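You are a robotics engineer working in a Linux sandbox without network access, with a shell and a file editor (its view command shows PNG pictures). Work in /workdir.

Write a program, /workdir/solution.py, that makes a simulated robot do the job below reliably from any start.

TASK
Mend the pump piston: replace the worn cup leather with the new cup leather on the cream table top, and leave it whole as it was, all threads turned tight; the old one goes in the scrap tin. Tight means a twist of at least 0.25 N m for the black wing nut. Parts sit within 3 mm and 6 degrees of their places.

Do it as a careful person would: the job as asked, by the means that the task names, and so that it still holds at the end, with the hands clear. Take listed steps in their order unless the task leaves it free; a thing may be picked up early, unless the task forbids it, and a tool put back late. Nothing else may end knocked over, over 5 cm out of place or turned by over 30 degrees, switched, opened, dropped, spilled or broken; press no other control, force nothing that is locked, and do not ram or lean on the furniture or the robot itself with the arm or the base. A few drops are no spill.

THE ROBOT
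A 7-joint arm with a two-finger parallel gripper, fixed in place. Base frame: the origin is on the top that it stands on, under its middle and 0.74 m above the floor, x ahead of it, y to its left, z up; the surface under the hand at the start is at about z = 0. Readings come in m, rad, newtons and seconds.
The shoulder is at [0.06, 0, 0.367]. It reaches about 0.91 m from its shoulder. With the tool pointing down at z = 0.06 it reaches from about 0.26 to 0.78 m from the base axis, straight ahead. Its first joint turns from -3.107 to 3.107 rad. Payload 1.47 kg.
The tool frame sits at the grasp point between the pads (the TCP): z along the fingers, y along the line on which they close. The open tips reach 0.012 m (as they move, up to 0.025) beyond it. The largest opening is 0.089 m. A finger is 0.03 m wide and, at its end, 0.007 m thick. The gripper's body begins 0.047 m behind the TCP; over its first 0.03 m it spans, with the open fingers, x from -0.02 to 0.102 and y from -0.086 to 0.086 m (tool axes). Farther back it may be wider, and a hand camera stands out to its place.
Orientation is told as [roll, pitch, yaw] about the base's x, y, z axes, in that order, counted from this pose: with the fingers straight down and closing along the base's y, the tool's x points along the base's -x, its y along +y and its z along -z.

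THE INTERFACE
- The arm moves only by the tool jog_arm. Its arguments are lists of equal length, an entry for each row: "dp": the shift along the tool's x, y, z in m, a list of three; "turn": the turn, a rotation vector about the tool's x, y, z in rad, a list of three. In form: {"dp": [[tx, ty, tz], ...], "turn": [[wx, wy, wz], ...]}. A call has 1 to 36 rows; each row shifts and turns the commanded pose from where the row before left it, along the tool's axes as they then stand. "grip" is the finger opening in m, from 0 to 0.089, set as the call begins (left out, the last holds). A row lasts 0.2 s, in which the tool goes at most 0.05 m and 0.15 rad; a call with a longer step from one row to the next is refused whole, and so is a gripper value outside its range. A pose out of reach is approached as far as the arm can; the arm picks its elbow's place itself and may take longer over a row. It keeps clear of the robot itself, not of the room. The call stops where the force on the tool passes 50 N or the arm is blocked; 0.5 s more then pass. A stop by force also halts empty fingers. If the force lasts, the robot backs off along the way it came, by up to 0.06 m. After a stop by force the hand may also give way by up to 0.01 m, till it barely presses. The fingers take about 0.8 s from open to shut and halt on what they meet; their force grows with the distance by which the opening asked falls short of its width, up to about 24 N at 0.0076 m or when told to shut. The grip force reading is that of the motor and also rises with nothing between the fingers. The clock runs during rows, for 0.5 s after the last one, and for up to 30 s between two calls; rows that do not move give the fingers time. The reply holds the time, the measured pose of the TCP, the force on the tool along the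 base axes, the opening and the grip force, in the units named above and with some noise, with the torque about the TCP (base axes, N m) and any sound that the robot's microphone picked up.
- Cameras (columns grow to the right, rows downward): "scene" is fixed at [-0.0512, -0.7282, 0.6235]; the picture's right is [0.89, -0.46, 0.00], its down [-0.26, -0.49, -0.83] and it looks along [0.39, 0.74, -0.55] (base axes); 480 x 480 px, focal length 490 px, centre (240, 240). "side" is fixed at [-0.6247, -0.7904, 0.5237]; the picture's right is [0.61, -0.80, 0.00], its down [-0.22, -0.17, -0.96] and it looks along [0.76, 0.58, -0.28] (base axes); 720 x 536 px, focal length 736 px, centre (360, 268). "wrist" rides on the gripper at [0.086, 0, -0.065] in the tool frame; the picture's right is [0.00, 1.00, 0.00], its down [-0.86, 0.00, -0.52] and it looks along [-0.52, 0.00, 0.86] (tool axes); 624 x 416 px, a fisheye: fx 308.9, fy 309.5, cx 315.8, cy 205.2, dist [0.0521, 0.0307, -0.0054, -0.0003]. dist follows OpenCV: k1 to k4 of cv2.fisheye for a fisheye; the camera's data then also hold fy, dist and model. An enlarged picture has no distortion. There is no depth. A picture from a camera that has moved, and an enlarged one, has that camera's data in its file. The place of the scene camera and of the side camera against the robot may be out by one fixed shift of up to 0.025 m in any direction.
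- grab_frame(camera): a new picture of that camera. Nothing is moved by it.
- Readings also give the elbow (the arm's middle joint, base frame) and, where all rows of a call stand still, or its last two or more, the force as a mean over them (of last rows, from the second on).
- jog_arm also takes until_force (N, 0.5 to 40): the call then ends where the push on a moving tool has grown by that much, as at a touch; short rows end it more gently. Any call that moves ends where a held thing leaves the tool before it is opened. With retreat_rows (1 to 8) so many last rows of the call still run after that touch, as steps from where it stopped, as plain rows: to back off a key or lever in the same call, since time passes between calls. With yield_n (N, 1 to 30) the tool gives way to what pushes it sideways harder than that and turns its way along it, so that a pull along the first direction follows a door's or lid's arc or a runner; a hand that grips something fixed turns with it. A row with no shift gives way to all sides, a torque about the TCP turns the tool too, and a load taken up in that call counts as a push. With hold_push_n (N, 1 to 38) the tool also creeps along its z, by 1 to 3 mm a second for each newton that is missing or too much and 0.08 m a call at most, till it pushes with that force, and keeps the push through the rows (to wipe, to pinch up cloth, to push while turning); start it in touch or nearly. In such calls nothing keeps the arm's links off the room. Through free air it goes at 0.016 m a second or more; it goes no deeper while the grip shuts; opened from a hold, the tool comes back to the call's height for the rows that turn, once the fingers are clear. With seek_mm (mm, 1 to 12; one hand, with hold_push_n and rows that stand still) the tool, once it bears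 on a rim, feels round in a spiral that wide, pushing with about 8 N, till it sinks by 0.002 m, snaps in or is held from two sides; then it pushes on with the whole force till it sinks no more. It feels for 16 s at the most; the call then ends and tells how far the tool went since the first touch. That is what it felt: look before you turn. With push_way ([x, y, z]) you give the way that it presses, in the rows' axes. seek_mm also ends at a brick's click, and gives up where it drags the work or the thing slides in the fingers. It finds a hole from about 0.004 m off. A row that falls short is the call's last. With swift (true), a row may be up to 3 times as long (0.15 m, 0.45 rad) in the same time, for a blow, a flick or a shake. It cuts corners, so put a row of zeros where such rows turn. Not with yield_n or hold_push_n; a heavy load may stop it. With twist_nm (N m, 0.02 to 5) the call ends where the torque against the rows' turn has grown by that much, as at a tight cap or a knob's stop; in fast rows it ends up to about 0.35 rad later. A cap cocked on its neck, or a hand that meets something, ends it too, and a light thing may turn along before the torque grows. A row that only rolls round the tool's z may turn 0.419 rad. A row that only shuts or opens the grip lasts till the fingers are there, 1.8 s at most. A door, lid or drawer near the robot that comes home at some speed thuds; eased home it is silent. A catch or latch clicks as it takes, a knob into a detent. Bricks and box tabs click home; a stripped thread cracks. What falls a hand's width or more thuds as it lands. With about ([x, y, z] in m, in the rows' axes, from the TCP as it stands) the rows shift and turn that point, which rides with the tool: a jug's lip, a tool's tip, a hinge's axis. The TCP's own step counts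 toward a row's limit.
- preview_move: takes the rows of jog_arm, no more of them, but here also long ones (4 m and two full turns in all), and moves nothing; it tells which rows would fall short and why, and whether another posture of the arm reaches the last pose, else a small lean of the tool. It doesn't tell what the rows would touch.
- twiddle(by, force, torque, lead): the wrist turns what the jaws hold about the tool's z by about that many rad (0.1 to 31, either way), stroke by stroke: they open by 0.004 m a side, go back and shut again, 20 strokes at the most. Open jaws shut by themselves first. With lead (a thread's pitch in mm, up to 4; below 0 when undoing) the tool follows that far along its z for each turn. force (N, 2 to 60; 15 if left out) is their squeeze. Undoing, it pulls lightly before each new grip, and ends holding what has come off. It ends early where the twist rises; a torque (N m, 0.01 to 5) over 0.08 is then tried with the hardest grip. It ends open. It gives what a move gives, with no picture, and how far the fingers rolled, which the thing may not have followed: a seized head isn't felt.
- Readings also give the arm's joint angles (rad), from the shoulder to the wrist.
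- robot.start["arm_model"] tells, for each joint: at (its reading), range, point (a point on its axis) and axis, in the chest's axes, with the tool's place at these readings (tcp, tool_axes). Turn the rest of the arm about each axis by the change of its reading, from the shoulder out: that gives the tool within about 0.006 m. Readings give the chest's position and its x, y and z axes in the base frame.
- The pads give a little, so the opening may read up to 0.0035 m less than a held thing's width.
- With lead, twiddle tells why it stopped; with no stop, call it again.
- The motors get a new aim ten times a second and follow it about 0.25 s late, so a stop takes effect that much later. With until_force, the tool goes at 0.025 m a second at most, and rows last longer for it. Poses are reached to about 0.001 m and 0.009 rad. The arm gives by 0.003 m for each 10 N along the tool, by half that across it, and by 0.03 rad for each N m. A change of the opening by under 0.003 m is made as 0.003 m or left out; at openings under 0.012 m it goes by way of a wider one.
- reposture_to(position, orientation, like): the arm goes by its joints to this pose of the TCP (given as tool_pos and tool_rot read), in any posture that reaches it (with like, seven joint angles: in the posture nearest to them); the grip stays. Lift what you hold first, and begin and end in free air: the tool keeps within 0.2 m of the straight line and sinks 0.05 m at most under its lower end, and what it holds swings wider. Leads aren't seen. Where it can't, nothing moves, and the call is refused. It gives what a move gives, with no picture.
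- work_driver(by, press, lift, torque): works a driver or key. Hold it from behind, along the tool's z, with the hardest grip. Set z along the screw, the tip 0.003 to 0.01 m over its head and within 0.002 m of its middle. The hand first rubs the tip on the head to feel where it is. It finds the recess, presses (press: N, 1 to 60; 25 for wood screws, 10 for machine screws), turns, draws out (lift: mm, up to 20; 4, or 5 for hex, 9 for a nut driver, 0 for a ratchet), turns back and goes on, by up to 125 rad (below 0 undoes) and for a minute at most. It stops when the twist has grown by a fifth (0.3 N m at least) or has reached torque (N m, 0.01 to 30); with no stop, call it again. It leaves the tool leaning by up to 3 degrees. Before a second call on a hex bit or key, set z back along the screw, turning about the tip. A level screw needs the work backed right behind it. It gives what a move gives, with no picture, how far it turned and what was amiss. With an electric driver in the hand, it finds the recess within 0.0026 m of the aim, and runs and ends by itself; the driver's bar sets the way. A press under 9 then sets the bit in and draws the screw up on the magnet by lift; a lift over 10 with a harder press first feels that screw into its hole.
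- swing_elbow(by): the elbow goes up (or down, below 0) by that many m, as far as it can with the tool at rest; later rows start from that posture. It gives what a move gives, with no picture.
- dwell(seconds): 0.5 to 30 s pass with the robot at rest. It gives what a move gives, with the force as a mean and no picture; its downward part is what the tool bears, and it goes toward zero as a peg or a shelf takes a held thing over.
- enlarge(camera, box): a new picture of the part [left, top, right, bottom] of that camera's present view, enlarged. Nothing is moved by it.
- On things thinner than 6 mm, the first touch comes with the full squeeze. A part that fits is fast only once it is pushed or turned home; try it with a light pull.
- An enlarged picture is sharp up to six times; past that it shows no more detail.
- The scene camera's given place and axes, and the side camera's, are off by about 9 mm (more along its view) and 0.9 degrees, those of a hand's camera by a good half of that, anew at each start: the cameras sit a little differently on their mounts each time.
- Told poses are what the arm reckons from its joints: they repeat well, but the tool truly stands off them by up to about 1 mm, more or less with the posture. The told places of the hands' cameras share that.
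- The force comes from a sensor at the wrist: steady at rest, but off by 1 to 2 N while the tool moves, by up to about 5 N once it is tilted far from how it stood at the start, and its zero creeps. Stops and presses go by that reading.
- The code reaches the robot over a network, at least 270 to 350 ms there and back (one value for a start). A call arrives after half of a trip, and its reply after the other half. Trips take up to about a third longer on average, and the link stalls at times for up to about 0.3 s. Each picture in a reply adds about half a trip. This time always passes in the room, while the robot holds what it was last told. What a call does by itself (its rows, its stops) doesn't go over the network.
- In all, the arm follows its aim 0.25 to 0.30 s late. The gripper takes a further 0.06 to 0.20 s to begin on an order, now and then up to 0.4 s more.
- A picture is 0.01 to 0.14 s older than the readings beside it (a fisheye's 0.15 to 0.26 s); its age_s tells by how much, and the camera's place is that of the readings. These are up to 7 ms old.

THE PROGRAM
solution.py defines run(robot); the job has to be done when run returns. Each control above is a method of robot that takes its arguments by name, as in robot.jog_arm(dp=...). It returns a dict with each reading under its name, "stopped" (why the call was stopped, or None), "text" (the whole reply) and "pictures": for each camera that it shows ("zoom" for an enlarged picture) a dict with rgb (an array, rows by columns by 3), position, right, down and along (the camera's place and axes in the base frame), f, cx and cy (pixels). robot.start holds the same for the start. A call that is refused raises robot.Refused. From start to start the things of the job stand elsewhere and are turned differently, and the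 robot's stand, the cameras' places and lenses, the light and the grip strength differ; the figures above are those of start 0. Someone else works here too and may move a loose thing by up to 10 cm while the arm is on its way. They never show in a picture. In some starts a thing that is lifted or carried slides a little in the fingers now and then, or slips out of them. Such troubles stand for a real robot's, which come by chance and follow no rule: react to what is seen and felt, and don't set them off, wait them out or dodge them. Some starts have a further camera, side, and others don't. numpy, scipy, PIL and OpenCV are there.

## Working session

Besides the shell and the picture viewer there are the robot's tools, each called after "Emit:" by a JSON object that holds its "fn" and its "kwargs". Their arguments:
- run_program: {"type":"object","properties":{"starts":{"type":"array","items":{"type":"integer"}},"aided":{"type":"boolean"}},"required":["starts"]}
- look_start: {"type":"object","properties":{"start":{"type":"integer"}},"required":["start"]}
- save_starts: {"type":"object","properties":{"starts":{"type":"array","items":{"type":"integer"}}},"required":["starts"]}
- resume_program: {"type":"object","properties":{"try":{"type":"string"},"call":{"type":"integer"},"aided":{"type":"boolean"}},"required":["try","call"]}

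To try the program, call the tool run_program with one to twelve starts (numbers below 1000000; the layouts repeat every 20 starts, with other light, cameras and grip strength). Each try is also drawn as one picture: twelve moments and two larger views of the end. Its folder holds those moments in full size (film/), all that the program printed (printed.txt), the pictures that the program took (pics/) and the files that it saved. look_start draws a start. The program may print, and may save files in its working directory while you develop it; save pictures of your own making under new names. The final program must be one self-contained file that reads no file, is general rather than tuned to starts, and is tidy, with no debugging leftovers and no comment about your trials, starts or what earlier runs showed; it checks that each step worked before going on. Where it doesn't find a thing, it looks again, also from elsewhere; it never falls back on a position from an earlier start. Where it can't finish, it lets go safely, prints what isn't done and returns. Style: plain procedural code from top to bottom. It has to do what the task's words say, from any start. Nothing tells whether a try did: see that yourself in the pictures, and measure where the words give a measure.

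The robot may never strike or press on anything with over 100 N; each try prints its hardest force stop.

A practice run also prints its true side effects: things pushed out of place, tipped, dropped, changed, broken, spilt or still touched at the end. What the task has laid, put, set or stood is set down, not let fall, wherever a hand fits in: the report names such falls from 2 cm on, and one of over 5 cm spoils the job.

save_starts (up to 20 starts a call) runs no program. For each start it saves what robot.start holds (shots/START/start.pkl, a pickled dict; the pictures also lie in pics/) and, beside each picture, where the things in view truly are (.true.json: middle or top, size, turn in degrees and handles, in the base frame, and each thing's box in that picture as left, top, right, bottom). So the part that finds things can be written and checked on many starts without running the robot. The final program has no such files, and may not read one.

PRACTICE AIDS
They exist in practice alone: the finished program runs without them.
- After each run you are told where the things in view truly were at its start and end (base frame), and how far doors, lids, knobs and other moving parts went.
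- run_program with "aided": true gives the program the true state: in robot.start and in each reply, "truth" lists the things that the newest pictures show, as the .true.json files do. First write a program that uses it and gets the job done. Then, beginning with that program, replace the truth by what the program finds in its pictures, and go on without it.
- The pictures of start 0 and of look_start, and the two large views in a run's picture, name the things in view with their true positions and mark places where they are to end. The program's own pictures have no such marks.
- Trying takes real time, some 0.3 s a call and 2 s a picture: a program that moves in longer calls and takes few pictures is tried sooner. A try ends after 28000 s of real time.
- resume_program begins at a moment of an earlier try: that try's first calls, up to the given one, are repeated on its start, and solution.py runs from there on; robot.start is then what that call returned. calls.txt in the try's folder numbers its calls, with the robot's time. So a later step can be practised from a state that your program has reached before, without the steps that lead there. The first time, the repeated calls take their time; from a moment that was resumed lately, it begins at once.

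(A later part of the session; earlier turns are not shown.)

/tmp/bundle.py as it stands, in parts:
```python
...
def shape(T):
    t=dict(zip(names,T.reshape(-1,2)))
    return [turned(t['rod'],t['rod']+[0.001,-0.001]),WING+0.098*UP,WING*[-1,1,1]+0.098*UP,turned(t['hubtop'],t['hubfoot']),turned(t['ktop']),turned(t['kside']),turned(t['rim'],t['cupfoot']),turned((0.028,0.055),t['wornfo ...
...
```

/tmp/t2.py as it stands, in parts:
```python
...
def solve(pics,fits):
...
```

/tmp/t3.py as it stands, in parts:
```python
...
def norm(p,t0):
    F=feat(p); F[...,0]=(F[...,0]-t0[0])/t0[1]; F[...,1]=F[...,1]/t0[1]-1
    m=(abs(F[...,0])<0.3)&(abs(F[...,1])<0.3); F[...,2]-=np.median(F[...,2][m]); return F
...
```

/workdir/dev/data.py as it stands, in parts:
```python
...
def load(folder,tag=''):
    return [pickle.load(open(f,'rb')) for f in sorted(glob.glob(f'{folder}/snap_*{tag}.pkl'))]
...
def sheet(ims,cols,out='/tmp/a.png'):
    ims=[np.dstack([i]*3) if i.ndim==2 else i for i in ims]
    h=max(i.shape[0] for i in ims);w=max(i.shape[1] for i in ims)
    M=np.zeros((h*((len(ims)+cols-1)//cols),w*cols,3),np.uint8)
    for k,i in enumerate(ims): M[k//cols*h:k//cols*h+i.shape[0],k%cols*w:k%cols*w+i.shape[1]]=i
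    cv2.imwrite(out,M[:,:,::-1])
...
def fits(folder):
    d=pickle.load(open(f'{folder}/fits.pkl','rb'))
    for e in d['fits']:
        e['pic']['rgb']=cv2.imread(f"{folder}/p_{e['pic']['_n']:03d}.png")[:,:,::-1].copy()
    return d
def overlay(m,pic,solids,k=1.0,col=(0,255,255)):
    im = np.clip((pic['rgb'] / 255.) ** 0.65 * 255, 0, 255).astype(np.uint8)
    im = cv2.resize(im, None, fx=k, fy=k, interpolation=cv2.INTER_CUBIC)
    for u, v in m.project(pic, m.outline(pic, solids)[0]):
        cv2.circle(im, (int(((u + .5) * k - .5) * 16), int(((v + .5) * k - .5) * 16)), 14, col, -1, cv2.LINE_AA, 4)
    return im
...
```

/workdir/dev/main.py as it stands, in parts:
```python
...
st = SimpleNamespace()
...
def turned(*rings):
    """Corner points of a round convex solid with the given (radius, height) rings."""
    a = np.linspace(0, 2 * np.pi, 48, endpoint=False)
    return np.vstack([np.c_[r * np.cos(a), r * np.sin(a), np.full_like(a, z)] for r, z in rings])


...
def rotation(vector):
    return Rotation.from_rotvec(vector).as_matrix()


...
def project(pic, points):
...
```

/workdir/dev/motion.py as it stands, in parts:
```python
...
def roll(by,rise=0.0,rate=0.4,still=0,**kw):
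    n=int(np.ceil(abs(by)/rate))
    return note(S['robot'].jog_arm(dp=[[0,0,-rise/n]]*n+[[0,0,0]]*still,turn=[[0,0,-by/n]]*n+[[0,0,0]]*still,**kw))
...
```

```bash
cd /workdir; cat dev/logger.py dev/build.sh dev/lg.sh dev/data.py; ls runs
```

```text
# ================= development logging =================
import pickle as _pk, traceback as _tb, time as _tm
_L = []
_N = [0]
def _log(*a):
    with open('log.txt', 'a') as f: f.write(' '.join(str(x) for x in a) + '\n')
def _r(x, k=4):
    if isinstance(x, SimpleNamespace): return x.name
    if isinstance(x, (float, np.floating)): return round(float(x), k)
    if isinstance(x, np.ndarray): return np.round(x, k).tolist() if x.size < 10 else '...'
    if isinstance(x, (list, tuple)): return [_r(v, k) for v in x] if len(x) < 8 else '...'
    if isinstance(x, dict): return 'pic'
    if callable(x): return getattr(x, '__name__', 'f')
    return x
class _Robot:
    def __init__(s, r): s._r = r; s.start = r.start; s.Refused = r.Refused
    def __getattr__(s, n):
        def call(**kw):
            _N[0] += 1
            r = getattr(s._r, n)(**kw)
            if r.get('pictures'):
                for p in r['pictures'].values(): p['_n'] = _N[0]; p['_truth'] = r.get('truth'); p['_hand'] = st.hand.name if st.hand else None
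            else:
                snd = [l for l in r['text'].split('\n') if 'sound' in l or 'heard' in l]
                _log('      #%d' % _N[0], r.get('time'), len(kw.get('dp', [])), {k: _r(v, 3) for k, v in kw.items() if k not in ('dp', 'turn', 'push_way', 'like', 'position', 'orientation')} or '', r['tool_pos'], r['tool_rot'], 'F', r.get('mean force', r['force']), 'M', r['ft_torque'][2], 'w', r['gripper_width'], 'q', np.round(r['joint angles'], 1).tolist(), ('STOP ' + r['stopped'][:110]) if r['stopped'] else '', *snd)
            return r
        return call
_D = [0]
def _trace(name):
    f = globals()[name]
    def g(*a, **k):
        _log('  ' * _D[0] + '>' + name, _r(list(a)))
        _D[0] += 1
        try: out = f(*a, **k)
        finally: _D[0] -= 1
        _log('  ' * _D[0] + '<' + name, _r(out), ('foot %s lean %.3f' % (_r(st.grip_foot), level_lean())) if name in ('check_grip', 'take_hold') and st.hand else '')
        return out
    g.__name__ = name
    globals()[name] = g
for _n in _TRACED:
    if _n in globals(): _trace(_n)
_fit = fit
def fit(pic, shape, guess, spans, axis=UP, angles=(0.0,)):
    t = _tm.process_time()
    out = _fit(pic, shape, guess, spans, axis, angles)
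    tr = [x for x in pic.get('_truth') or [] if 'leaflet' not in x['name']]
    c = lambda x: np.array(x.get('centre', x.get('top')))
    near = sorted(tr, key=lambda x: np.linalg.norm(c(x) - out[0] - 0.008 * UP))[:1]
    _log('  ' * _D[0] + 'FIT #%d' % pic['_n'], _r(out[0]), 'ang %.3f score %.2f' % out[1:], '%.1fs' % (_tm.process_time() - t), *[(x['name'], c(x).tolist(), x.get('yaw'), x.get('tilt')) for x in near])
    _L.append(dict(pic={k: v for k, v in pic.items() if k != 'rgb'}, shape=shape, guess=guess, spans=spans, axis=axis, angles=angles, out=out, mount=st.mount.copy(), pos=st.pos, axes=st.axes, opening=st.opening))
    cv2.imwrite('p_%03d.png' % pic['_n'], pic['rgb'][:, :, ::-1])
    return out
_picture = picture
def picture():
    pic = _picture()
    _L.append(dict(pic={k: v for k, v in pic.items() if k != 'rgb'}, mount=st.mount.copy(), pos=st.pos, axes=st.axes))
    cv2.imwrite('p_%03d.png' % pic['_n'], pic['rgb'][:, :, ::-1])
    return pic
_run = run
def run(robot):
    try: _run(_Robot(robot))
    except Exception: print(_tb.format_exc()[-900:])
    _pk.dump(dict(fits=_L, table=getattr(st, 'table', None), rod=getattr(st, 'rod', None), mount=st.mount), open('fits.pkl', 'wb'))
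    print('t', st.reply['time'])
#!/bin/bash
cd /workdir
{ cat dev/main.py; echo; echo "_TRACED = '''bring locate look_at pick_up check_grip take_hold set_down park put_in_tin slide_onto_rod unscrew screw_on start_thread measure_piston sightings candidates free_spot stop_safely flip turn_over'''.split()"; cat dev/logger.py; } > solution.py
python3 -m py_compile solution.py && wc -l dev/main.py
#!/bin/bash
# compact view of a log
sed -E "s/ q \[[^]]*\]//; s/stopped in row/row/; s/; the commanded pose.*//; s/the force on the tool changed by as much as was asked/touch/; s/, / /g; s/^ +/ /" "$@"
import pickle,glob,numpy as np,cv2
def load(folder,tag=''):
    return [pickle.load(open(f,'rb')) for f in sorted(glob.glob(f'{folder}/snap_*{tag}.pkl'))]
def things(snaps):
    T={}
    for s in snaps:
        for t in s['truth'] or []:
            c=t.get('centre',t.get('top'))
            if c is None: continue
            n=t['name']
            if n=='cup leather' and c[2]<0.02: n='new'
            T.setdefault(n,dict(t,c=np.array(c)))
    return T
def fit(im,S=234):
    h,w=im.shape[:2]; k=S/max(h,w); o=np.zeros((S,S,3),np.uint8); im=cv2.resize(im,None,fx=k,fy=k,interpolation=cv2.INTER_AREA); o[:im.shape[0],:im.shape[1]]=im; return o
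def sheet(ims,cols,out='/tmp/a.png'):
    ims=[np.dstack([i]*3) if i.ndim==2 else i for i in ims]
    h=max(i.shape[0] for i in ims);w=max(i.shape[1] for i in ims)
    M=np.zeros((h*((len(ims)+cols-1)//cols),w*cols,3),np.uint8)
    for k,i in enumerate(ims): M[k//cols*h:k//cols*h+i.shape[0],k%cols*w:k%cols*w+i.shape[1]]=i
    cv2.imwrite(out,M[:,:,::-1])
R11=sorted(glob.glob('/workdir/runs/011_start*'))
def fits(folder):
    d=pickle.load(open(f'{folder}/fits.pkl','rb'))
    for e in d['fits']:
        e['pic']['rgb']=cv2.imread(f"{folder}/p_{e['pic']['_n']:03d}.png")[:,:,::-1].copy()
    return d
def overlay(m,pic,solids,k=1.0,col=(0,255,255)):
    im = np.clip((pic['rgb'] / 255.) ** 0.65 * 255, 0, 255).astype(np.uint8)
    im = cv2.resize(im, None, fx=k, fy=k, interpolation=cv2.INTER_CUBIC)
    for u, v in m.project(pic, m.outline(pic, solids)[0]):
        cv2.circle(im, (int(((u + .5) * k - .5) * 16), int(((v + .5) * k - .5) * 16)), 14, col, -1, cv2.LINE_AA, 4)
    return im
def show(m,e,k=1.0):
    m.st.mount=e['mount']
    if 'out' not in e: im=np.clip((e['pic']['rgb'] / 255.) ** 0.65 * 255, 0, 255).astype(np.uint8)
    else:
        R=m.rotation(e['out'][1]*e['axis'])
        im=overlay(m,e['pic'],[s@R.T+e['out'][0] for s in e['shape']],k)
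    cv2.putText(im,'#%d %.2f'%(e['pic']['_n'],e['out'][2] if 'out' in e else 0),(6,24),0,0.8,(255,255,0),2)
    return im
002_start0
003_start0
004_start0
005_start0
006_start0
007_start0
008_start0
009_start0
010_start21
010_start22
010_start25
010_start27
010_start29
010_start32
010_start34
010_start37
011_start41
011_start43
011_start44
011_start45
011_start46
011_start48
011_start49
011_start50
011_start52
011_start54
011_start57
011_start59
012_start60
012_start74
012_start77
```

```bash
cd /workdir; awk '/>screw_on/{f=1} f' runs/012_start60/log.txt | dev/lg.sh | cut -c1-220 | head -90; cat shots/0/pics/000_wrist.true.json | head -c 2500
```

```text
 >screw_on []
 >slide_onto_rod [0.108 0.8488]
 #269 550.8 22  [0.3421 -0.25 0.1803] [-0.002 0.002 -2.297] F [0.3 -0.7 -0.6] M -0.01 w 0.0212 
 >check_grip []
 FIT #270 [0.3403 -0.2522 0.1609] ang -0.005 score 0.49 0.1s ('black wing nut' [0.341 -0.25 0.162] 70.0 1)
 <check_grip True foot [-0.0029 0.0001 0.0294] lean 0.003
 #271 552.6 2  [0.3426 -0.2478 0.1467] [0.0 0.002 -2.29] F [-0.1 -0.8 -0.9] M -0.01 w 0.0212 
 #272 554.1 4 {'until_force': 4} [0.3429 -0.2477 0.1406] [-0.002 0.004 -2.29] F [0.0 0.1 0.3] M 0.0 w 0.0212 STOP row 3: touch
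 #273 562.7 3 {'hold_push_n': 7 'seek_mm': 4} [0.3409 -0.2501 0.1361] [0.002 -0.009 -2.295] F [0.09 -0.65 6.06] M 0.0 w 0.0212 STOP row 3: it sank and bears again or is held from two sides
 #274 563.9 2 {'until_force': 4} [0.3409 -0.2501 0.1361] [0.002 -0.009 -2.295] F [0.6 -0.8 0.2] M 0.0 w 0.0212 STOP row 2: touch
 <slide_onto_rod True 
 >start_thread [-2.2928]
 #275 569.8 25 {'hold_push_n': 5 'about': [-0.0 -0.0 0.0]} [0.34 -0.2508 0.1351] [-0.002 -0.009 0.853] F [-2.5 -1.1 3.8] M 0.03 w 0.0212 
 #276 571.4 4  [0.34 -0.2508 0.1351] [-0.004 -0.009 0.847] F [3.73 -4.02 -11.48] M 0.03 w 0.0212 
 #277 572.5 1  [0.34 -0.2508 0.1351] [-0.004 -0.009 0.847] F [-1.7 -2.4 0.3] M -0.01 w 0.0212 
 <start_thread True 
 #278 575.9 10 {'grip': 0.068} [0.3409 -0.2503 0.135] [0.002 0.01 -2.292] F [0.0 -0.8 0.1] M -0.01 w 0.0676 
 #279 577.1 2  [0.3405 -0.2506 0.1347] [-0.002 -0.002 -2.301] F [0.5 -0.8 0.0] M -0.01 w 0.0676 
 #280 578.4 2  [0.3405 -0.2506 0.1347] [-0.002 -0.002 -2.301] F [0.42 -0.77 0.02] M -0.01 w 0.0676 
 #281 581.8 10 {'grip': 0.0 'twist_nm': 0.3} [0.3405 -0.2502 0.1337] [0.0 0.002 0.843] F [-0.4 -0.4 0.0] M 0.02 w 0.0212 
 #282 585.1 10 {'grip': 0.068} [0.3398 -0.2502 0.1339] [-0.007 0.0 -2.3] F [0.2 -0.1 -0.1] M -0.01 w 0.068 
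 #283 586.4 2  [0.3406 -0.2505 0.1341] [0.002 0.0 -2.302] F [0.5 -0.6 -0.3] M -0.01 w 0.068 
 #284 587.6 2  [0.3406 -0.2505 0.1341] [0.002 0.0 -2.302] F [0.51 -0.58 -0.25] M -0.01 w 0.068 
 #285 591.0 10 {'grip': 0.0 'twist_nm': 0.3} [0.3405 -0.2503 0.1331] [-0.002 0.002 0.842] F [-0.3 -1.1 0.5] M -0.02 w 0.0212 
 #286 594.5 10 {'grip': 0.068} [0.3415 -0.2502 0.1336] [0.005 0.0 -2.299] F [0.4 -0.8 -0.2] M -0.01 w 0.0684 
 #287 595.7 2  [0.34 -0.25 0.1332] [-0.004 -0.001 -2.304] F [0.3 -0.8 0.0] M -0.01 w 0.0684 
 #288 597.0 2  [0.341 -0.2507 0.133] [0.005 0.0 -2.293] F [0.2 -1.1 -0.2] M -0.02 w 0.0684 
 #289 598.2 2  [0.341 -0.2507 0.133] [0.005 -0.002 -2.295] F [0.29 -1.14 -0.33] M -0.01 w 0.0684 
 #290 601.8 10 {'grip': 0.0 'twist_nm': 0.3} [0.3404 -0.2505 0.1318] [0.0 0.0 0.843] F [-2.6 -0.2 1.7] M 0.04 w 0.0212 
 #291 605.7 10 {'grip': 0.068} [0.3408 -0.2508 0.1315] [0.004 0.003 -2.297] F [0.9 -0.3 -0.2] M -0.01 w 0.068 
 #292 606.9 2  [0.3407 -0.2504 0.1326] [-0.001 -0.004 -2.302] F [0.6 -0.5 -0.3] M -0.01 w 0.068 
 #293 608.1 2  [0.3408 -0.2504 0.1326] [-0.001 -0.004 -2.302] F [0.63 -0.62 -0.19] M -0.01 w 0.068 
 #294 611.6 10 {'grip': 0.0 'twist_nm': 0.3} [0.3404 -0.2508 0.1316] [0.001 0.0 0.841] F [-0.7 -1.4 0.7] M -0.03 w 0.0212 
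 #295 615.0 10 {'grip': 0.068} [0.3405 -0.2509 0.1316] [0.0 -0.002 -2.293] F [0.6 -1.1 -0.1] M 0.0 w 0.068 
 #296 616.2 2  [0.341 -0.2497 0.1313] [0.0 -0.003 -2.299] F [0.4 -0.8 0.0] M 0.0 w 0.068 
 #297 617.5 2  [0.341 -0.2497 0.1313] [0.0 -0.001 -2.299] F [0.42 -0.98 -0.01] M 0.0 w 0.068 
 #298 620.9 10 {'grip': 0.0 'twist_nm': 0.3} [0.3401 -0.2508 0.1306] [0.0 0.002 0.831] F [-1.6 -3.5 0.2] M 0.03 w 0.0212 
 #299 624.4 10 {'grip': 0.068} [0.3412 -0.2499 0.1305] [-0.003 -0.002 -2.286] F [0.4 -0.9 0.1] M 0.0 w 0.0676 
 #300 625.6 2  [0.3407 -0.2499 0.1303] [0.0 -0.002 -2.306] F [0.6 -0.8 -0.3] M -0.01 w 0.0676 
 #301 626.8 2  [0.3407 -0.2499 0.1303] [0.0 -0.002 -2.306] F [0.56 -0.8 -0.43] M -0.01 w 0.0676 
 #302 630.3 10 {'grip': 0.0 'twist_nm': 0.3} [0.3401 -0.2509 0.1294] [-0.004 -0.004 0.829] F [-0.1 -3.5 0.2] M 0.04 w 0.0212 
 #303 633.7 10 {'grip': 0.068} [0.3401 -0.2502 0.1295] [0.0 0.003 -2.284] F [0.3 -0.9 -0.2] M -0.01 w 0.0676 
 #304 635.0 2  [0.3406 -0.2498 0.1295] [0.002 -0.005 -2.308] F [0.2 -0.9 0.1] M 0.0 w 0.0676 
 #305 636.2 2  [0.3406 -0.2498 0.1295] [0.002 -0.005 -2.308] F [0.27 -0.97 0.02] M 0.0 w 0.0676 
 #306 640.0 10 {'grip': 0.0 'twist_nm': 0.3} [0.3403 -0.2507 0.1287] [0.0 0.002 0.829] F [-2.2 -3.4 0.4] M 0.03 w 0.0212 
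 #307 643.5 10 {'grip': 0.068} [0.3408 -0.2504 0.1289] [0.003 0.0 -2.284] F [0.7 -0.7 -0.2] M 0.0 w 0.068 
 #308 644.7 2  [0.3407 -0.2504 0.1285] [0.003 -0.002 -2.306] F [0.4 -0.5 -0.2] M -0.01 w 0.068 
 #309 646.0 2  [0.3408 -0.2503 0.1285] [0.003 0.0 -2.306] F [0.52 -0.62 -0.25] M -0.01 w 0.068 
 #310 651.2 19 {'grip': 0.0 'twist_nm': 0.3} [0.3402 -0.2506 0.1276] [-0.002 0.0 0.831] F [-0.9 -4.6 -0.1] M 0.03 w 0.0212 
 #311 654.6 10 {'grip': 0.068} [0.3409 -0.2494 0.1292] [0.002 -0.003 -2.291] F [0.3 -0.9 0.0] M 0.01 w 0.0676 
 #312 655.9 2  [0.34 -0.2507 0.128] [0.0 -0.004 -2.304] F [0.2 -1.1 -0.3] M 0.0 w 0.0676 
 #313 657.1 2  [0.3409 -0.2508 0.1278] [0.0 0.005 -2.304] F [0.2 -1.0 0.1] M 0.0 w 0.0676 
 #314 658.4 2  [0.3408 -0.2508 0.1278] [0.0 0.005 -2.304] F [0.17 -1.01 0.0] M 0.0 w 0.0676 
 #315 663.6 19 {'grip': 0.0 'twist_nm': 0.3} [0.3402 -0.2506 0.1266] [0.002 -0.005 0.836] F [-1.1 -4.5 0.0] M 0.01 w 0.0212 
 #316 667.0 10 {'grip': 0.068} [0.3407 -0.2506 0.1275] [-0.005 0.005 -2.293] F [0.2 -0.8 -0.2] M 0.0 w 0.0676 
 #317 668.3 2  [0.3407 -0.2501 0.1272] [0.0 0.0 -2.299] F [0.3 -0.9 -0.1] M -0.01 w 0.0676 
 #318 669.5 2  [0.3408 -0.2501 0.1272] [0.0 0.0 -2.299] F [0.16 -0.88 -0.09] M 0.0 w 0.0676 
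 #319 675.1 19 {'grip': 0.0 'twist_nm': 0.3} [0.3402 -0.2509 0.1261] [-0.002 0.004 0.836] F [-1.8 -4.4 -0.2] M 0.04 w 0.0212 
 #320 678.6 10 {'grip': 0.068} [0.3409 -0.2505 0.1266] [0.002 0.004 -2.288] F [-0.1 -0.6 0.0] M -0.01 w 0.0684 
 #321 679.8 2  [0.3408 -0.2504 0.1266] [0.002 -0.005 -2.3] F [-0.2 -0.7 0.0] M -0.01 w 0.0684 
 #322 681.0 2  [0.3409 -0.2504 0.1266] [0.002 -0.005 -2.3] F [-0.24 -0.68 -0.02] M -0.01 w 0.0684 
 #323 687.3 19 {'grip': 0.0 'twist_nm': 0.3} [0.3407 -0.2505 0.1255] [0.004 0.003 0.838] F [1.1 -1.5 -2.6] M -0.04 w 0.0212 
 #324 691.6 10 {'grip': 0.068} [0.3407 -0.2499 0.126] [0.003 -0.003 -2.297] F [0.0 -0.9 0.2] M -0.02 w 0.068 
 #325 692.8 2  [0.3408 -0.25 0.1261] [-0.005 -0.003 -2.297] F [0.1 -0.6 0.1] M -0.02 w 0.0684 
 #326 694.1 2  [0.3401 -0.2506 0.1251] [0.003 0.005 -2.306] F [0.1 -0.7 0.1] M -0.01 w 0.068 
 #327 695.3 2  [0.34 -0.2507 0.1251] [0.003 0.005 -2.306] F [0.05 -0.67 0.04] M -0.01 w 0.068 
 #328 698.1 19 {'grip': 0.0 'twist_nm': 0.3} [0.34 -0.2506 0.1249] [-0.001 0.005 -3.072] F [-1.0 -0.2 0.3] M -0.14 w 0.0212 STOP row 7: the torque grew by the amount asked
 #329 699.1 1  [0.3403 -0.2505 0.1249] [0.0 0.005 -3.098] F [0.6 -0.9 0.2] M 0.27 w 0.0212 
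 #330 700.2 1  [0.3402 -0.2505 0.1248] [0.0 0.005 -3.131] F [0.2 -0.7 0.4] M 0.33 w 0.0216 
 #331 701.3 1  [0.3404 -0.2505 0.1248] [0.0 0.006 3.117] F [0.6 -1.3 0.2] M 0.66 w 0.0216 
 #332 702.4 1  [0.3404 -0.2505 0.1248] [0.0 0.007 3.08] F [-0.1 -1.7 0.7] M 0.71 w 0.022 
 #333 703.4 1  [0.3404 -0.2505 0.1248] [0.0 0.005 3.065] F [-0.5 -2.1 0.5] M 0.65 w 0.022 
 #334 704.5 1  [0.3404 -0.2504 0.1248] [0.002 0.005 3.027] F [-2.5 -1.7 2.0] M 0.6 w 0.0224 
 #335 705.6 1  [0.3404 -0.2504 0.1248] [0.002 0.005 2.988] F [-2.2 -1.8 1.7] M 0.69 w 0.0224 
 #336 706.6 1  [0.3405 -0.2504 0.1247] [0.002 0.005 2.946] F [2.1 -2.0 0.2] M 0.86 w 0.0224 
 #337 707.7 1  [0.3405 -0.2504 0.1247] [0.003 0.004 2.934] F [1.9 -1.8 0.2] M 0.9 w 0.0228 
 #338 709.3 2 {'grip': 0.042} [0.3404 -0.2505 0.1246] [-0.005 0.007 2.906] F [-0.05 -0.88 0.21] M -0.01 w 0.0416 
 #339 710.7 3  [0.3404 -0.2501 0.1806] [0.004 0.004 2.906] F [0.0 -0.6 -0.1] M -0.02 w 0.0416 
 <screw_on True 
 >locate ['wing nut']
 >look_at ['wing nut' [0.3406 -0.2503 0.0975] 0.014]
 #340 712.0 2  [0.3404 -0.25 0.1792] [0.004 0.004 2.906] F [0.1 -0.6 0.0] M -0.01 w 0.0416 
 FIT #341 [0.3403 -0.2507 0.0977] ang 0.288 score 0.68 0.1s ('black wing nut' [0.34 -0.25 0.108] 16.0 0)
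 <look_at True 
 <locate None 
<bring None 
 #342 714.4 5  [0.3397 -0.2506 0.3206] [-0.005 0.007 2.906] F [0.0 -0.7 0.4] M -0.01 w 0.0416 
{"time_s": 0.0, "things": [{"name": "valve cage", "centre": [0.34, -0.25, 0.028], "size": [0.052, 0.052, 0.024], "yaw": -90.0, "tilt": 0, "foot_top_z": [0.016, 0.04], "box": [214, -5, 233, 40]}, {"name": "cup leather", "centre": [0.221, -0.172, 0.008], "size": [0.056, 0.056, 0.015], "yaw": 17.0, "tilt": 0, "foot_top_z": [0.0, 0.015], "box": [246, -119, 304, -63]}, {"name": "brass spacer", "centre": [0.34, -0.25, 0.057], "size": [0.046, 0.046, 0.026], "yaw": -90.0, "tilt": 0, "foot_top_z": [0.044, 0.07], "box": [211, -1, 224, 36]}, {"name": "cup leather", "centre": [0.34, -0.25, 0.077], "size": [0.056, 0.056, 0.015], "yaw": -90.0, "tilt": 0, "foot_top_z": [0.07, 0.085], "box": [158, -19, 223, 48]}, {"name": "iron keeper", "centre": [0.34, -0.25, 0.086], "size": [0.046, 0.046, 0.024], "yaw": -90.0, "tilt": 0, "foot_top_z": [0.074, 0.098], "box": [154, -16, 217, 45]}, {"name": "black wing nut", "centre": [0.34, -0.25, 0.108], "size": [0.056, 0.023, 0.02], "yaw": -90.0, "tilt": 0, "foot_top_z": [0.098, 0.118], "box": [141, -4, 209, 34]}, {"name": "worn cup leather", "centre": [0.34, -0.25, 0.048], "size": [0.056, 0.056, 0.015], "yaw": -90.0, "tilt": 0, "foot_top_z": [0.04, 0.055], "box": [198, -13, 230, 44]}, {"name": "scrap tin", "top": [0.242, 0.02, 0.004], "size": [0.12, 0.1], "yaw": -86.0}, {"name": "pump piston leaflet", "centre": [0.555, -0.252, 0.133], "size": [0.42, 0.193, 0.265], "yaw": -97.0, "tilt": 0, "foot_top_z": [0.0, 0.265], "box": [-16, 93, 407, 396]}, {"name": "scrap tin", "centre": [0.242, 0.02, 0.018], "size": [0.13, 0.11, 0.035], "yaw": -86.0, "tilt": 0, "foot_top_z": [0.0, 0.035], "box": [380, -130, 547, 10]}]}
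```

```bash
cd /workdir; cat > /tmp/v1.py <<'E'
import sys; sys.path.insert(0,'/workdir/dev')
import main as m, data, numpy as np
ims=[]
for r in ('012_start60','012_start74','012_start77'):
    d=data.fits('/workdir/runs/'+r)
    for e in d['fits']:
        if 'out' in e and len(e['shape'])==4 and e['out'][2]>0.3:
            print(r,e['pic']['_n'],e['pic']['_hand'],np.round(e['out'][0],4),round(e['out'][1],3),round(e['out'][2],2),e['pic']['rgb'].shape)
E
python3 /tmp/v1.py
```

```text
012_start60 27 None [ 0.3405 -0.2495  0.0976] 1.574 0.68 (624, 624, 3)
012_start60 107 wing nut [ 0.2813 -0.3891  0.1617] 0.028 0.46 (624, 624, 3)
012_start60 113 None [ 0.286  -0.394   0.0024] 1.726 0.66 (624, 624, 3)
012_start60 263 None [ 2.853e-01 -3.928e-01 -1.000e-04] 1.725 0.65 (624, 624, 3)
012_start60 270 wing nut [ 0.3403 -0.2522  0.1609] -0.005 0.49 (624, 624, 3)
012_start60 341 None [ 0.3403 -0.2507  0.0977] 0.288 0.68 (624, 624, 3)
012_start74 26 None [ 0.6294 -0.0777  0.0975] 2.356 0.71 (624, 624, 3)
012_start74 102 wing nut [ 0.5652 -0.2142  0.1588] -0.047 0.43 (624, 624, 3)
012_start74 108 None [ 0.5693 -0.2166  0.0021] 2.351 0.72 (624, 624, 3)
012_start74 264 None [ 0.5694 -0.2163  0.0024] 2.35 0.73 (624, 624, 3)
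012_start74 272 wing nut [ 0.629  -0.0815  0.1572] -0.012 0.56 (624, 624, 3)
012_start77 26 None [ 0.3905 -0.0987  0.0973] 1.567 0.76 (624, 624, 3)
012_start77 101 wing nut [ 0.2863 -0.2104  0.1596] -0.064 0.47 (624, 624, 3)
012_start77 107 None [ 0.289  -0.2128  0.0011] 2.005 0.68 (624, 624, 3)
012_start77 253 None [ 0.2889 -0.213   0.0011] 2.006 0.71 (624, 624, 3)
012_start77 260 wing nut [ 0.3898 -0.1034  0.1597] -0.009 0.54 (624, 624, 3)
```

```bash
cd /workdir; cat > /tmp/v2.py <<'E'
import sys; sys.path.insert(0,'/workdir/dev')
import main as m, data, numpy as np, cv2
ims=[]
for r,ns in (('012_start60',(27,270,341)),('012_start74',(26,272)),('012_start77',(260,))):
    d=data.fits('/workdir/runs/'+r)
    for e in d['fits']:
        if e['pic']['_n'] in ns:
            im=np.clip((e['pic']['rgb'] / 255.) ** 0.5 * 255, 0, 255).astype(np.uint8)
            ims.append(im[40:584,40:584])
data.sheet(ims,3)
E
python3 /tmp/v2.py
```

```text
(no output)
```

View /tmp/a.png

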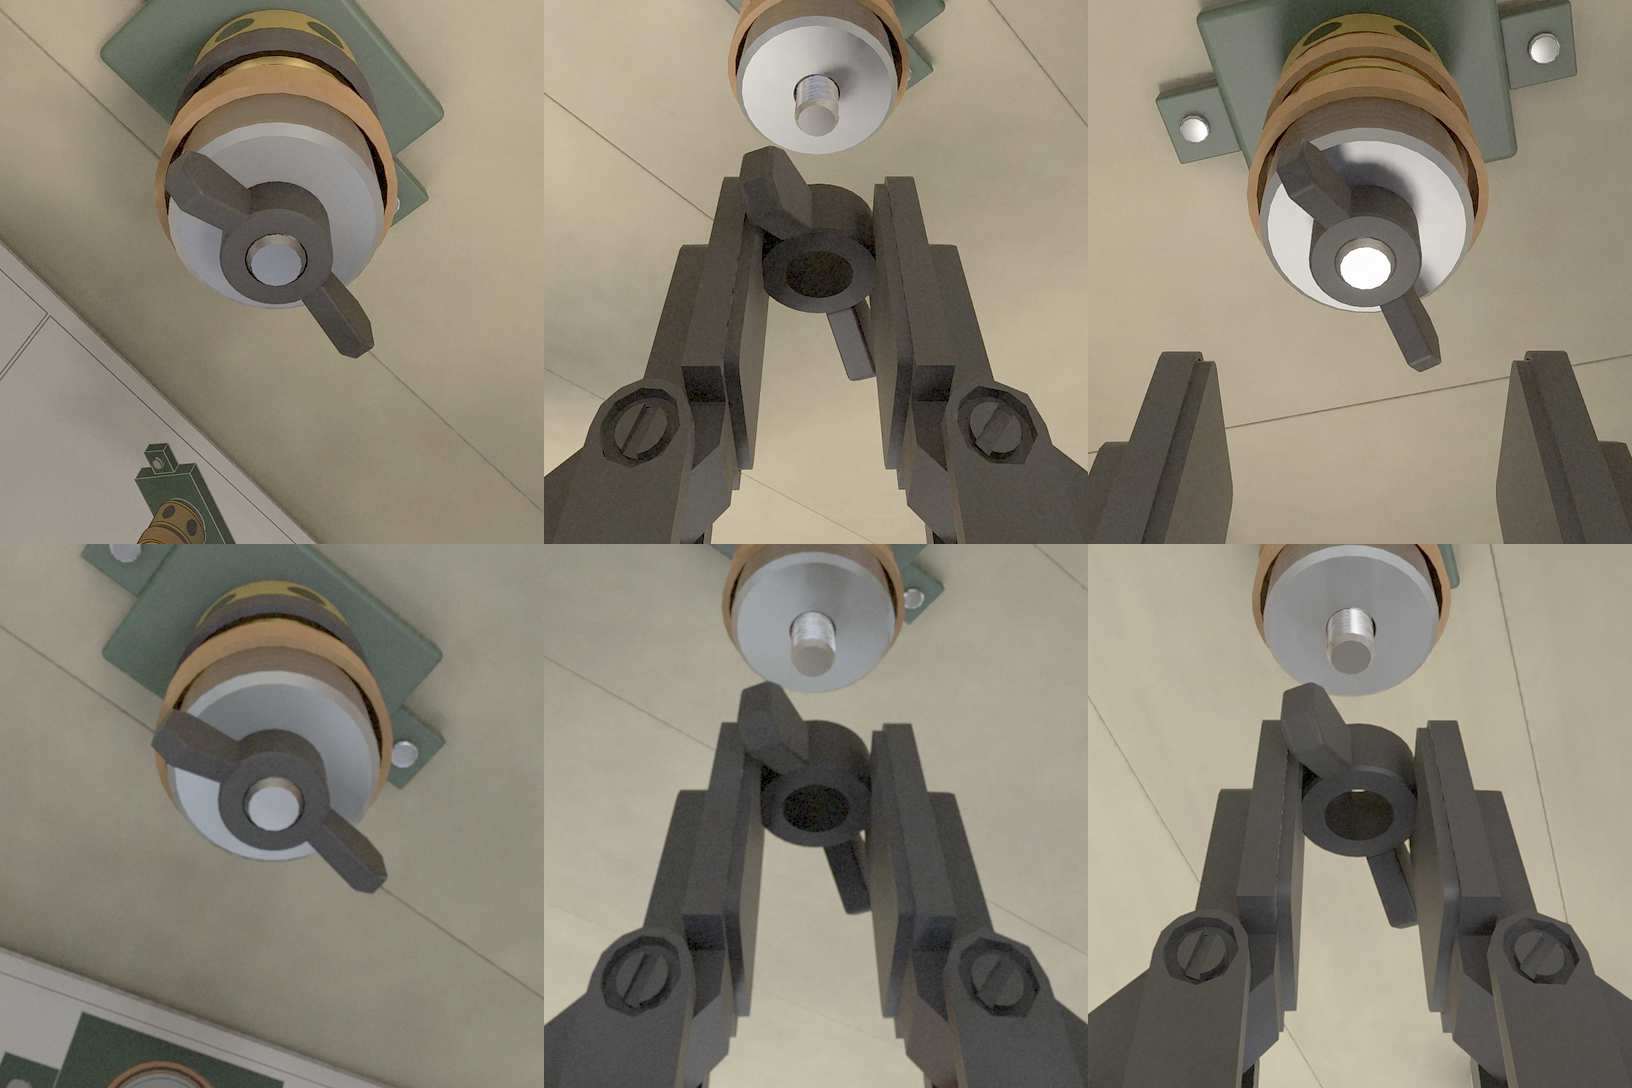

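```bash
cd /workdir; python3 - <<'E'
import pickle,numpy as np
S=pickle.load(open('/tmp/sets.pkl','rb'))
print(type(S),len(S))
s=S[0]
print(type(s), [type(x) for x in s] if not isinstance(s,dict) else s.keys())
for x in (s if not isinstance(s,dict) else s.values()):
    if isinstance(x,list): print(len(x), type(x[0]), (x[0].keys() if isinstance(x[0],dict) else x[0]))
    else: print(x)
E
ls /tmp/*.py; cat /tmp/t6.py 2>/dev/null | head -50
```

```text
<class 'list'> 12
<class 'dict'> dict_keys(['pics', 'y', 'rod', 'mount'])
6 <class 'dict'> dict_keys(['position', 'right', 'down', 'along', 'f', 'cx', 'cy', 'age_s', 'rgb'])
-1.5707963267948966
[ 0.29012756 -0.20000836  0.        ]
[-0.00280649 -0.00124347  0.00645775  0.00202218 -0.00536795 -0.00360641]
/tmp/bundle.py
/tmp/t1.py
/tmp/t2.py
/tmp/t3.py
/tmp/t4.py
/tmp/t5.py
/tmp/t6.py
/tmp/v1.py
/tmp/v2.py
import sys,time; sys.path.insert(0,'/workdir/dev')
from data import *; import main as m
ims=[]
for r in ['012_start60','012_start77','012_start74']:
    d=fits('runs/'+r)
    ims+=[cv2.resize(show(m,e)[60:560,60:560],(620,620)) for e in d['fits'] if 'out' in e and len(e['angles'])==13 and len(e['shape'])==4]
sheet(ims,3)
```

```bash
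cd /workdir; cat > /tmp/b2.py <<'E'
import sys,pickle,time; sys.path.insert(0,'/workdir/dev')
import main as m, data, numpy as np, cv2
from scipy.optimize import least_squares
from scipy.sparse import lil_matrix
UP=m.UP
S=pickle.load(open('/tmp/sets.pkl','rb'))
P0=dict(rh=11.5,hh=12,hole=6.3,wt=2.6,x0=11,z0=2,x1=26,z1=8,x2=28,z2=16,x3=23,z3=20,x4=11,z4=11,x5=19,z5=18,
  rodr=6,rodt=112,rodc=5,kr=23,kc=21,kz=96,ur=28,ut=85,ub=73,ui=25,wr=28,wt2=55,wb=43,cr=26,ct=40,cb=16)
names=list(P0)
def nut(p):
    W=np.array([(p['x%d'%i],y,p['z%d'%i]) for y in (-p['wt'],p['wt']) for i in range(6)])/1000
    return [W,W*[-1,1,1],m.turned((p['rh']/1e3,p['hh']/1e3)),m.turned((p['rh']/1e3,p['hh']/1e3),(p['rh']/1e3,0))]
def T(*r): return m.turned(*[(a/1e3,b/1e3) for a,b in r])
def piston(p):
    return [T((p['rodc'],p['rodt']),(p['rodr'],p['rodt']-1)),*[s+0.098*UP for s in nut(p)],T((p['kc'],98)),T((p['kr'],p['kz'])),T((p['ur'],p['ut'])),T((p['ur'],p['ut']),(p['ur'],p['ub'])),
      T((p['wr'],p['wt2']),(p['wr'],p['wb'])),T((p['cr'],p['ct']),(p['cr'],p['cb']))]
def marks(pic,solids):
    out=[];hulls=[];base=0
    for solid in solids:
        px=m.project(pic,solid).astype(np.float32)
        a=cv2.convexHull(px,returnPoints=False)[:,0]; b=np.roll(a,-1)
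        ru=np.r_[0,np.cumsum(np.linalg.norm(solid[b]-solid[a],axis=1))]
        mk=np.arange(0.0003,ru[-1],0.001); k=np.searchsorted(ru,mk,'right')-1
        s=(mk-ru[k])/np.diff(ru)[k]
        sp=solid[a[k]]+(solid[b[k]]-solid[a[k]])*s[:,None]
        pp=m.project(pic,sp)
        seen=np.array([all(cv2.pointPolygonTest(h,tuple(q),True)<-2.5 for h in hulls) for q in pp])
        d=px[b[k]]-px[a[k]]; n=np.c_[d[:,1],-d[:,0]]/(np.linalg.norm(d,axis=1)[:,None]+1e-9)
        out.append(np.c_[a[k]+base,b[k]+base,s,n,pp][seen]); hulls.append(px[a]); base+=len(solid)
    return np.vstack(out)
def measure(pic,M,R):
    img=cv2.GaussianBlur((pic['rgb'].astype(np.float32)),(0,0),0.8)
    t=np.arange(-R,R+.01,0.25)
    q=(M[:,None,5:7]+t[None,:,None]*M[:,None,3:5]).astype(np.float32)
    v=cv2.remap(img,q,None,cv2.INTER_CUBIC)
    g=np.linalg.norm(v[:,4:]-v[:,:-4],axis=2); tt=t[2:-2]
    k=g.argmax(1); gm=g.max(1); mean=v.mean((1,2))
    ok=(k>0)&(k<len(tt)-1)&(gm>2+0.05*mean)&(q.min((1,2))>3)&(q[...,0].max(1)<img.shape[1]-4)&(q[...,1].max(1)<img.shape[0]-4)
    return M[ok],(M[:,5:7]+tt[k][:,None]*M[:,3:5])[ok]
x=[list(P0.values())]
for s in S: x.append(np.r_[s['rod'][:2]*1e3,0,s['y'],s['mount']*1e3])
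x=np.concatenate(x); n=len(names); x0=x.copy()
def world(p,z): return [q@m.rotation(z[3]*UP).T+z[:3]/1e3 for q in piston(p)]
for it,R in enumerate((5,4,3,2.5,2.5)):
    p=dict(zip(names,x[:n])); obs=[]
    for i,s in enumerate(S):
        z=x[n+10*i:n+10*i+10]; m.st.mount=z[4:]/1e3
        obs.append([measure(pic,marks(pic,world(p,z)),R) for pic in s['pics']])
    def res(x):
        p=dict(zip(names,x[:n])); r=[(x[:n]-x0[:n])/1.0]
        V0=np.vstack(piston(p))
        for i,s in enumerate(S):
            z=x[n+10*i:n+10*i+10]; m.st.mount=z[4:]/1e3
            V=V0@m.rotation(z[3]*UP).T+z[:3]/1e3
            r.append(np.r_[z[2]/0.2,z[4:7]/5,z[7:]/7])
            for pic,(M,e) in zip(s['pics'],obs[i]):
                a,b=V[M[:,0].astype(int)],V[M[:,1].astype(int)]
                r.append(((m.project(pic,a+(b-a)*M[:,2:3])-e)*M[:,3:5]).sum(1)/2)
        return np.concatenate(r)
    r=res(x); J=lil_matrix((len(r),len(x)),dtype=int); J[:,:n]=1; o=n
    for i in range(len(S)):
        c=7+sum(len(M) for M,e in obs[i]); J[o:o+c,n+10*i:n+10*i+10]=1; o+=c
    from scipy.optimize._numdiff import approx_derivative, group_columns
    Jc=J.tocsr(); G=group_columns(Jc)
    for _ in range(3):
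        r=res(x); A=approx_derivative(res,x,method='2-point',abs_step=1e-4,sparsity=(Jc,G))
        w=1/(1+(r/0.4)**2); o=n; w[:n]=1
        for i in range(len(S)):
            w[o:o+7]=1; o+=7+sum(len(M) for M,e in obs[i])
        H=(A.T@A.multiply(w[:,None])).toarray(); x=x-np.linalg.solve(H,A.T@(w*r))
    print(it,len(r),np.median(abs(res(x)))*2,{k:round(v,2) for k,v in zip(names,x[:n])},flush=True)
for i,s in enumerate(S):
    z=x[n+10*i:n+10*i+10]; print(np.round(z,2),np.round(z-x0[n+10*i:n+10*i+10],2)[[0,1,4,5,6]])
pickle.dump(x,open('/tmp/bx.pkl','wb'))
p=dict(zip(names,x[:n])); ims=[]
for i in (0,3):
  for j in (1,2,4):
    z=x[n+10*i:n+10*i+10]; m.st.mount=z[4:]/1e3; pic=S[i]['pics'][j]
    im=data.overlay(m,pic,world(p,z),2.0); c=(m.project(pic,z[:3]/1e3+0.098*UP)*2).astype(int)
    im=np.pad(im,((300,300),(300,300),(0,0))); ims.append(im[c[1]+20:c[1]+580,c[0]+20:c[0]+580])
data.sheet(ims,3)
E
time python3 /tmp/b2.py
```

```text
0 48297 0.43497306534536406 {'rh': np.float64(11.43), 'hh': np.float64(12.06), 'hole': np.float64(6.3), 'wt': np.float64(2.91), 'x0': np.float64(11.28), 'z0': np.float64(2.15), 'x1': np.float64(26.67), 'z1': np.float64(6.77), 'x2': np.float64(27.98), 'z2': np.float64(16.35), 'x3': np.float64(23.05), 'z3': np.float64(19.17), 'x4': np.float64(10.89), 'z4': np.float64(12.33), 'x5': np.float64(19.22), 'z5': np.float64(17.16), 'rodr': np.float64(6.0), 'rodt': np.float64(111.75), 'rodc': np.float64(5.0), 'kr': np.float64(23.46), 'kc': np.float64(21.45), 'kz': np.float64(95.68), 'ur': np.float64(27.94), 'ut': np.float64(84.74), 'ub': np.float64(72.22), 'ui': np.float64(25.0), 'wr': np.float64(27.86), 'wt2': np.float64(54.62), 'wb': np.float64(41.78), 'cr': np.float64(25.96), 'ct': np.float64(40.0), 'cb': np.float64(17.45)}
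1 47482 0.41347052300214415 {'rh': np.float64(11.42), 'hh': np.float64(12.07), 'hole': np.float64(6.3), 'wt': np.float64(2.92), 'x0': np.float64(11.45), 'z0': np.float64(2.2), 'x1': np.float64(26.79), 'z1': np.float64(6.52), 'x2': np.float64(27.97), 'z2': np.float64(16.4), 'x3': np.float64(22.83), 'z3': np.float64(19.13), 'x4': np.float64(10.69), 'z4': np.float64(12.33), 'x5': np.float64(19.45), 'z5': np.float64(17.2), 'rodr': np.float64(6.01), 'rodt': np.float64(111.73), 'rodc': np.float64(5.0), 'kr': np.float64(23.5), 'kc': np.float64(21.46), 'kz': np.float64(95.73), 'ur': np.float64(27.94), 'ut': np.float64(84.76), 'ub': np.float64(72.27), 'ui': np.float64(25.0), 'wr': np.float64(27.86), 'wt2': np.float64(54.86), 'wb': np.float64(41.76), 'cr': np.float64(25.97), 'ct': np.float64(40.0), 'cb': np.float64(17.54)}
2 47211 0.3281136236448562 {'rh': np.float64(11.43), 'hh': np.float64(12.08), 'hole': np.float64(6.3), 'wt': np.float64(2.92), 'x0': np.float64(11.52), 'z0': np.float64(2.27), 'x1': np.float64(26.78), 'z1': np.float64(6.39), 'x2': np.float64(27.97), 'z2': np.float64(16.43), 'x3': np.float64(22.83), 'z3': np.float64(19.1), 'x4': np.float64(10.68), 'z4': np.float64(12.35), 'x5': np.float64(19.0), 'z5': np.float64(18.0), 'rodr': np.float64(6.06), 'rodt': np.float64(111.78), 'rodc': np.float64(5.0), 'kr': np.float64(23.5), 'kc': np.float64(21.46), 'kz': np.float64(95.74), 'ur': np.float64(27.94), 'ut': np.float64(84.77), 'ub': np.float64(72.45), 'ui': np.float64(25.0), 'wr': np.float64(27.87), 'wt2': np.float64(54.98), 'wb': np.float64(41.83), 'cr': np.float64(26.01), 'ct': np.float64(40.0), 'cb': np.float64(17.62)}
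3 46747 0.2938669141952085 {'rh': np.float64(11.43), 'hh': np.float64(12.09), 'hole': np.float64(6.3), 'wt': np.float64(2.92), 'x0': np.float64(11.54), 'z0': np.float64(2.3), 'x1': np.float64(26.76), 'z1': np.float64(6.35), 'x2': np.float64(27.97), 'z2': np.float64(16.45), 'x3': np.float64(22.87), 'z3': np.float64(19.1), 'x4': np.float64(10.68), 'z4': np.float64(12.36), 'x5': np.float64(19.22), 'z5': np.float64(17.26), 'rodr': np.float64(6.11), 'rodt': np.float64(111.85), 'rodc': np.float64(5.0), 'kr': np.float64(23.5), 'kc': np.float64(21.46), 'kz': np.float64(95.74), 'ur': np.float64(27.95), 'ut': np.float64(84.79), 'ub': np.float64(72.54), 'ui': np.float64(25.0), 'wr': np.float64(27.87), 'wt2': np.float64(55.02), 'wb': np.float64(41.9), 'cr': np.float64(26.08), 'ct': np.float64(40.0), 'cb': np.float64(17.82)}
4 47149 0.2710543129510771 {'rh': np.float64(11.43), 'hh': np.float64(12.09), 'hole': np.float64(6.3), 'wt': np.float64(2.92), 'x0': np.float64(11.56), 'z0': np.float64(2.33), 'x1': np.float64(26.75), 'z1': np.float64(6.33), 'x2': np.float64(27.97), 'z2': np.float64(16.45), 'x3': np.float64(22.82), 'z3': np.float64(19.12), 'x4': np.float64(10.69), 'z4': np.float64(12.38), 'x5': np.float64(19.48), 'z5': np.float64(17.23), 'rodr': np.float64(6.17), 'rodt': np.float64(111.92), 'rodc': np.float64(5.0), 'kr': np.float64(23.5), 'kc': np.float64(21.46), 'kz': np.float64(95.74), 'ur': np.float64(27.95), 'ut': np.float64(84.79), 'ub': np.float64(72.55), 'ui': np.float64(25.0), 'wr': np.float64(27.87), 'wt2': np.float64(55.03), 'wb': np.float64(41.92), 'cr': np.float64(26.11), 'ct': np.float64(40.0), 'cb': np.float64(17.91)}
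[ 2.9017e+02 -2.0004e+02 -2.0000e-02 -1.5700e+00 -2.7000e+00 -2.2800e+00
  5.4800e+00 -4.1100e+00 -5.8600e+00 -4.2700e+00] [ 0.05 -0.04  0.11 -1.03 -0.98]
[ 3.9016e+02 -9.9630e+01  1.0000e-02 -1.5700e+00 -1.3900e+00  2.4700e+00
  3.2100e+00 -2.8000e-01 -6.6900e+00 -7.6800e+00] [ 0.14 -0.02  0.36 -0.29 -0.46]
[ 3.3955e+02 -9.9730e+01 -3.0000e-02 -1.5800e+00  4.0900e+00  5.0000e+00
  8.5000e-01 -1.5500e+00 -1.9000e+00  2.7600e+00] [ 0.07  0.02 -0.51 -0.62 -0.76]
[ 3.4069e+02  3.5044e+02 -5.0000e-02 -1.5700e+00 -3.4800e+00  3.7000e-01
 -5.8000e-01  2.1100e+00  5.3800e+00 -9.5200e+00] [-0.06  0.02 -0.86 -0.89 -0.69]
[ 3.9015e+02 -1.4973e+02 -3.0000e-02 -1.5700e+00  3.3500e+00  1.6900e+00
 -1.2760e+01  3.2700e+00  2.6500e+00  5.5400e+00] [ 0.04 -0.02  0.04 -0.55 -0.55]
[ 2.9005e+02 -1.5000e+02  2.0000e-02 -1.5700e+00  1.2000e+00 -3.6100e+00
 -4.7000e-01  2.0100e+00  1.0000e-01  5.3500e+00] [ 0.06  0.    0.66 -0.71 -0.58]
[ 5.5835e+02  7.1500e+00 -3.0000e-02 -2.3600e+00 -2.2500e+00  2.0100e+00
 -7.4800e+00 -4.1600e+00  2.2900e+00 -6.9100e+00] [ 0.02  0.04 -0.04 -0.77 -0.73]
[ 3.9944e+02 -3.8977e+02  1.0000e-02 -3.1400e+00  4.2500e+00 -7.0000e-01
 -3.2000e+00 -2.9000e-01  5.6700e+00 -5.0000e+00] [-0.01 -0.   -0.17 -0.47 -0.78]
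[ 2.9989e+02 -3.9020e+02  5.0000e-02 -3.1400e+00  2.0000e+00  2.0300e+00
  5.9400e+00  2.7200e+00  2.9400e+00 -1.7400e+00] [-0.06 -0.05 -0.01 -0.41 -0.55]
[629.78 -77.63  -0.    -0.78  -2.54  -2.35   3.03  -4.88   0.91  -0.79] [ 0.01  0.08  0.25 -0.86 -0.83]
[ 389.89 -100.13   -0.     -1.57    0.73    0.8    -3.34    5.36    3.45
    2.88] [ 0.04  0.04  0.11 -0.21 -0.47]
[ 2.8992e+02 -2.4985e+02 -1.0000e-02 -1.5700e+00  2.1100e+00 -8.7000e-01
 -1.6000e+00 -5.7500e+00 -1.2830e+01  3.0800e+00] [ 0.07 -0.07  0.88 -0.99 -0.66]
real	0m11.687s
user	0m11.507s
sys	0m0.348s
```

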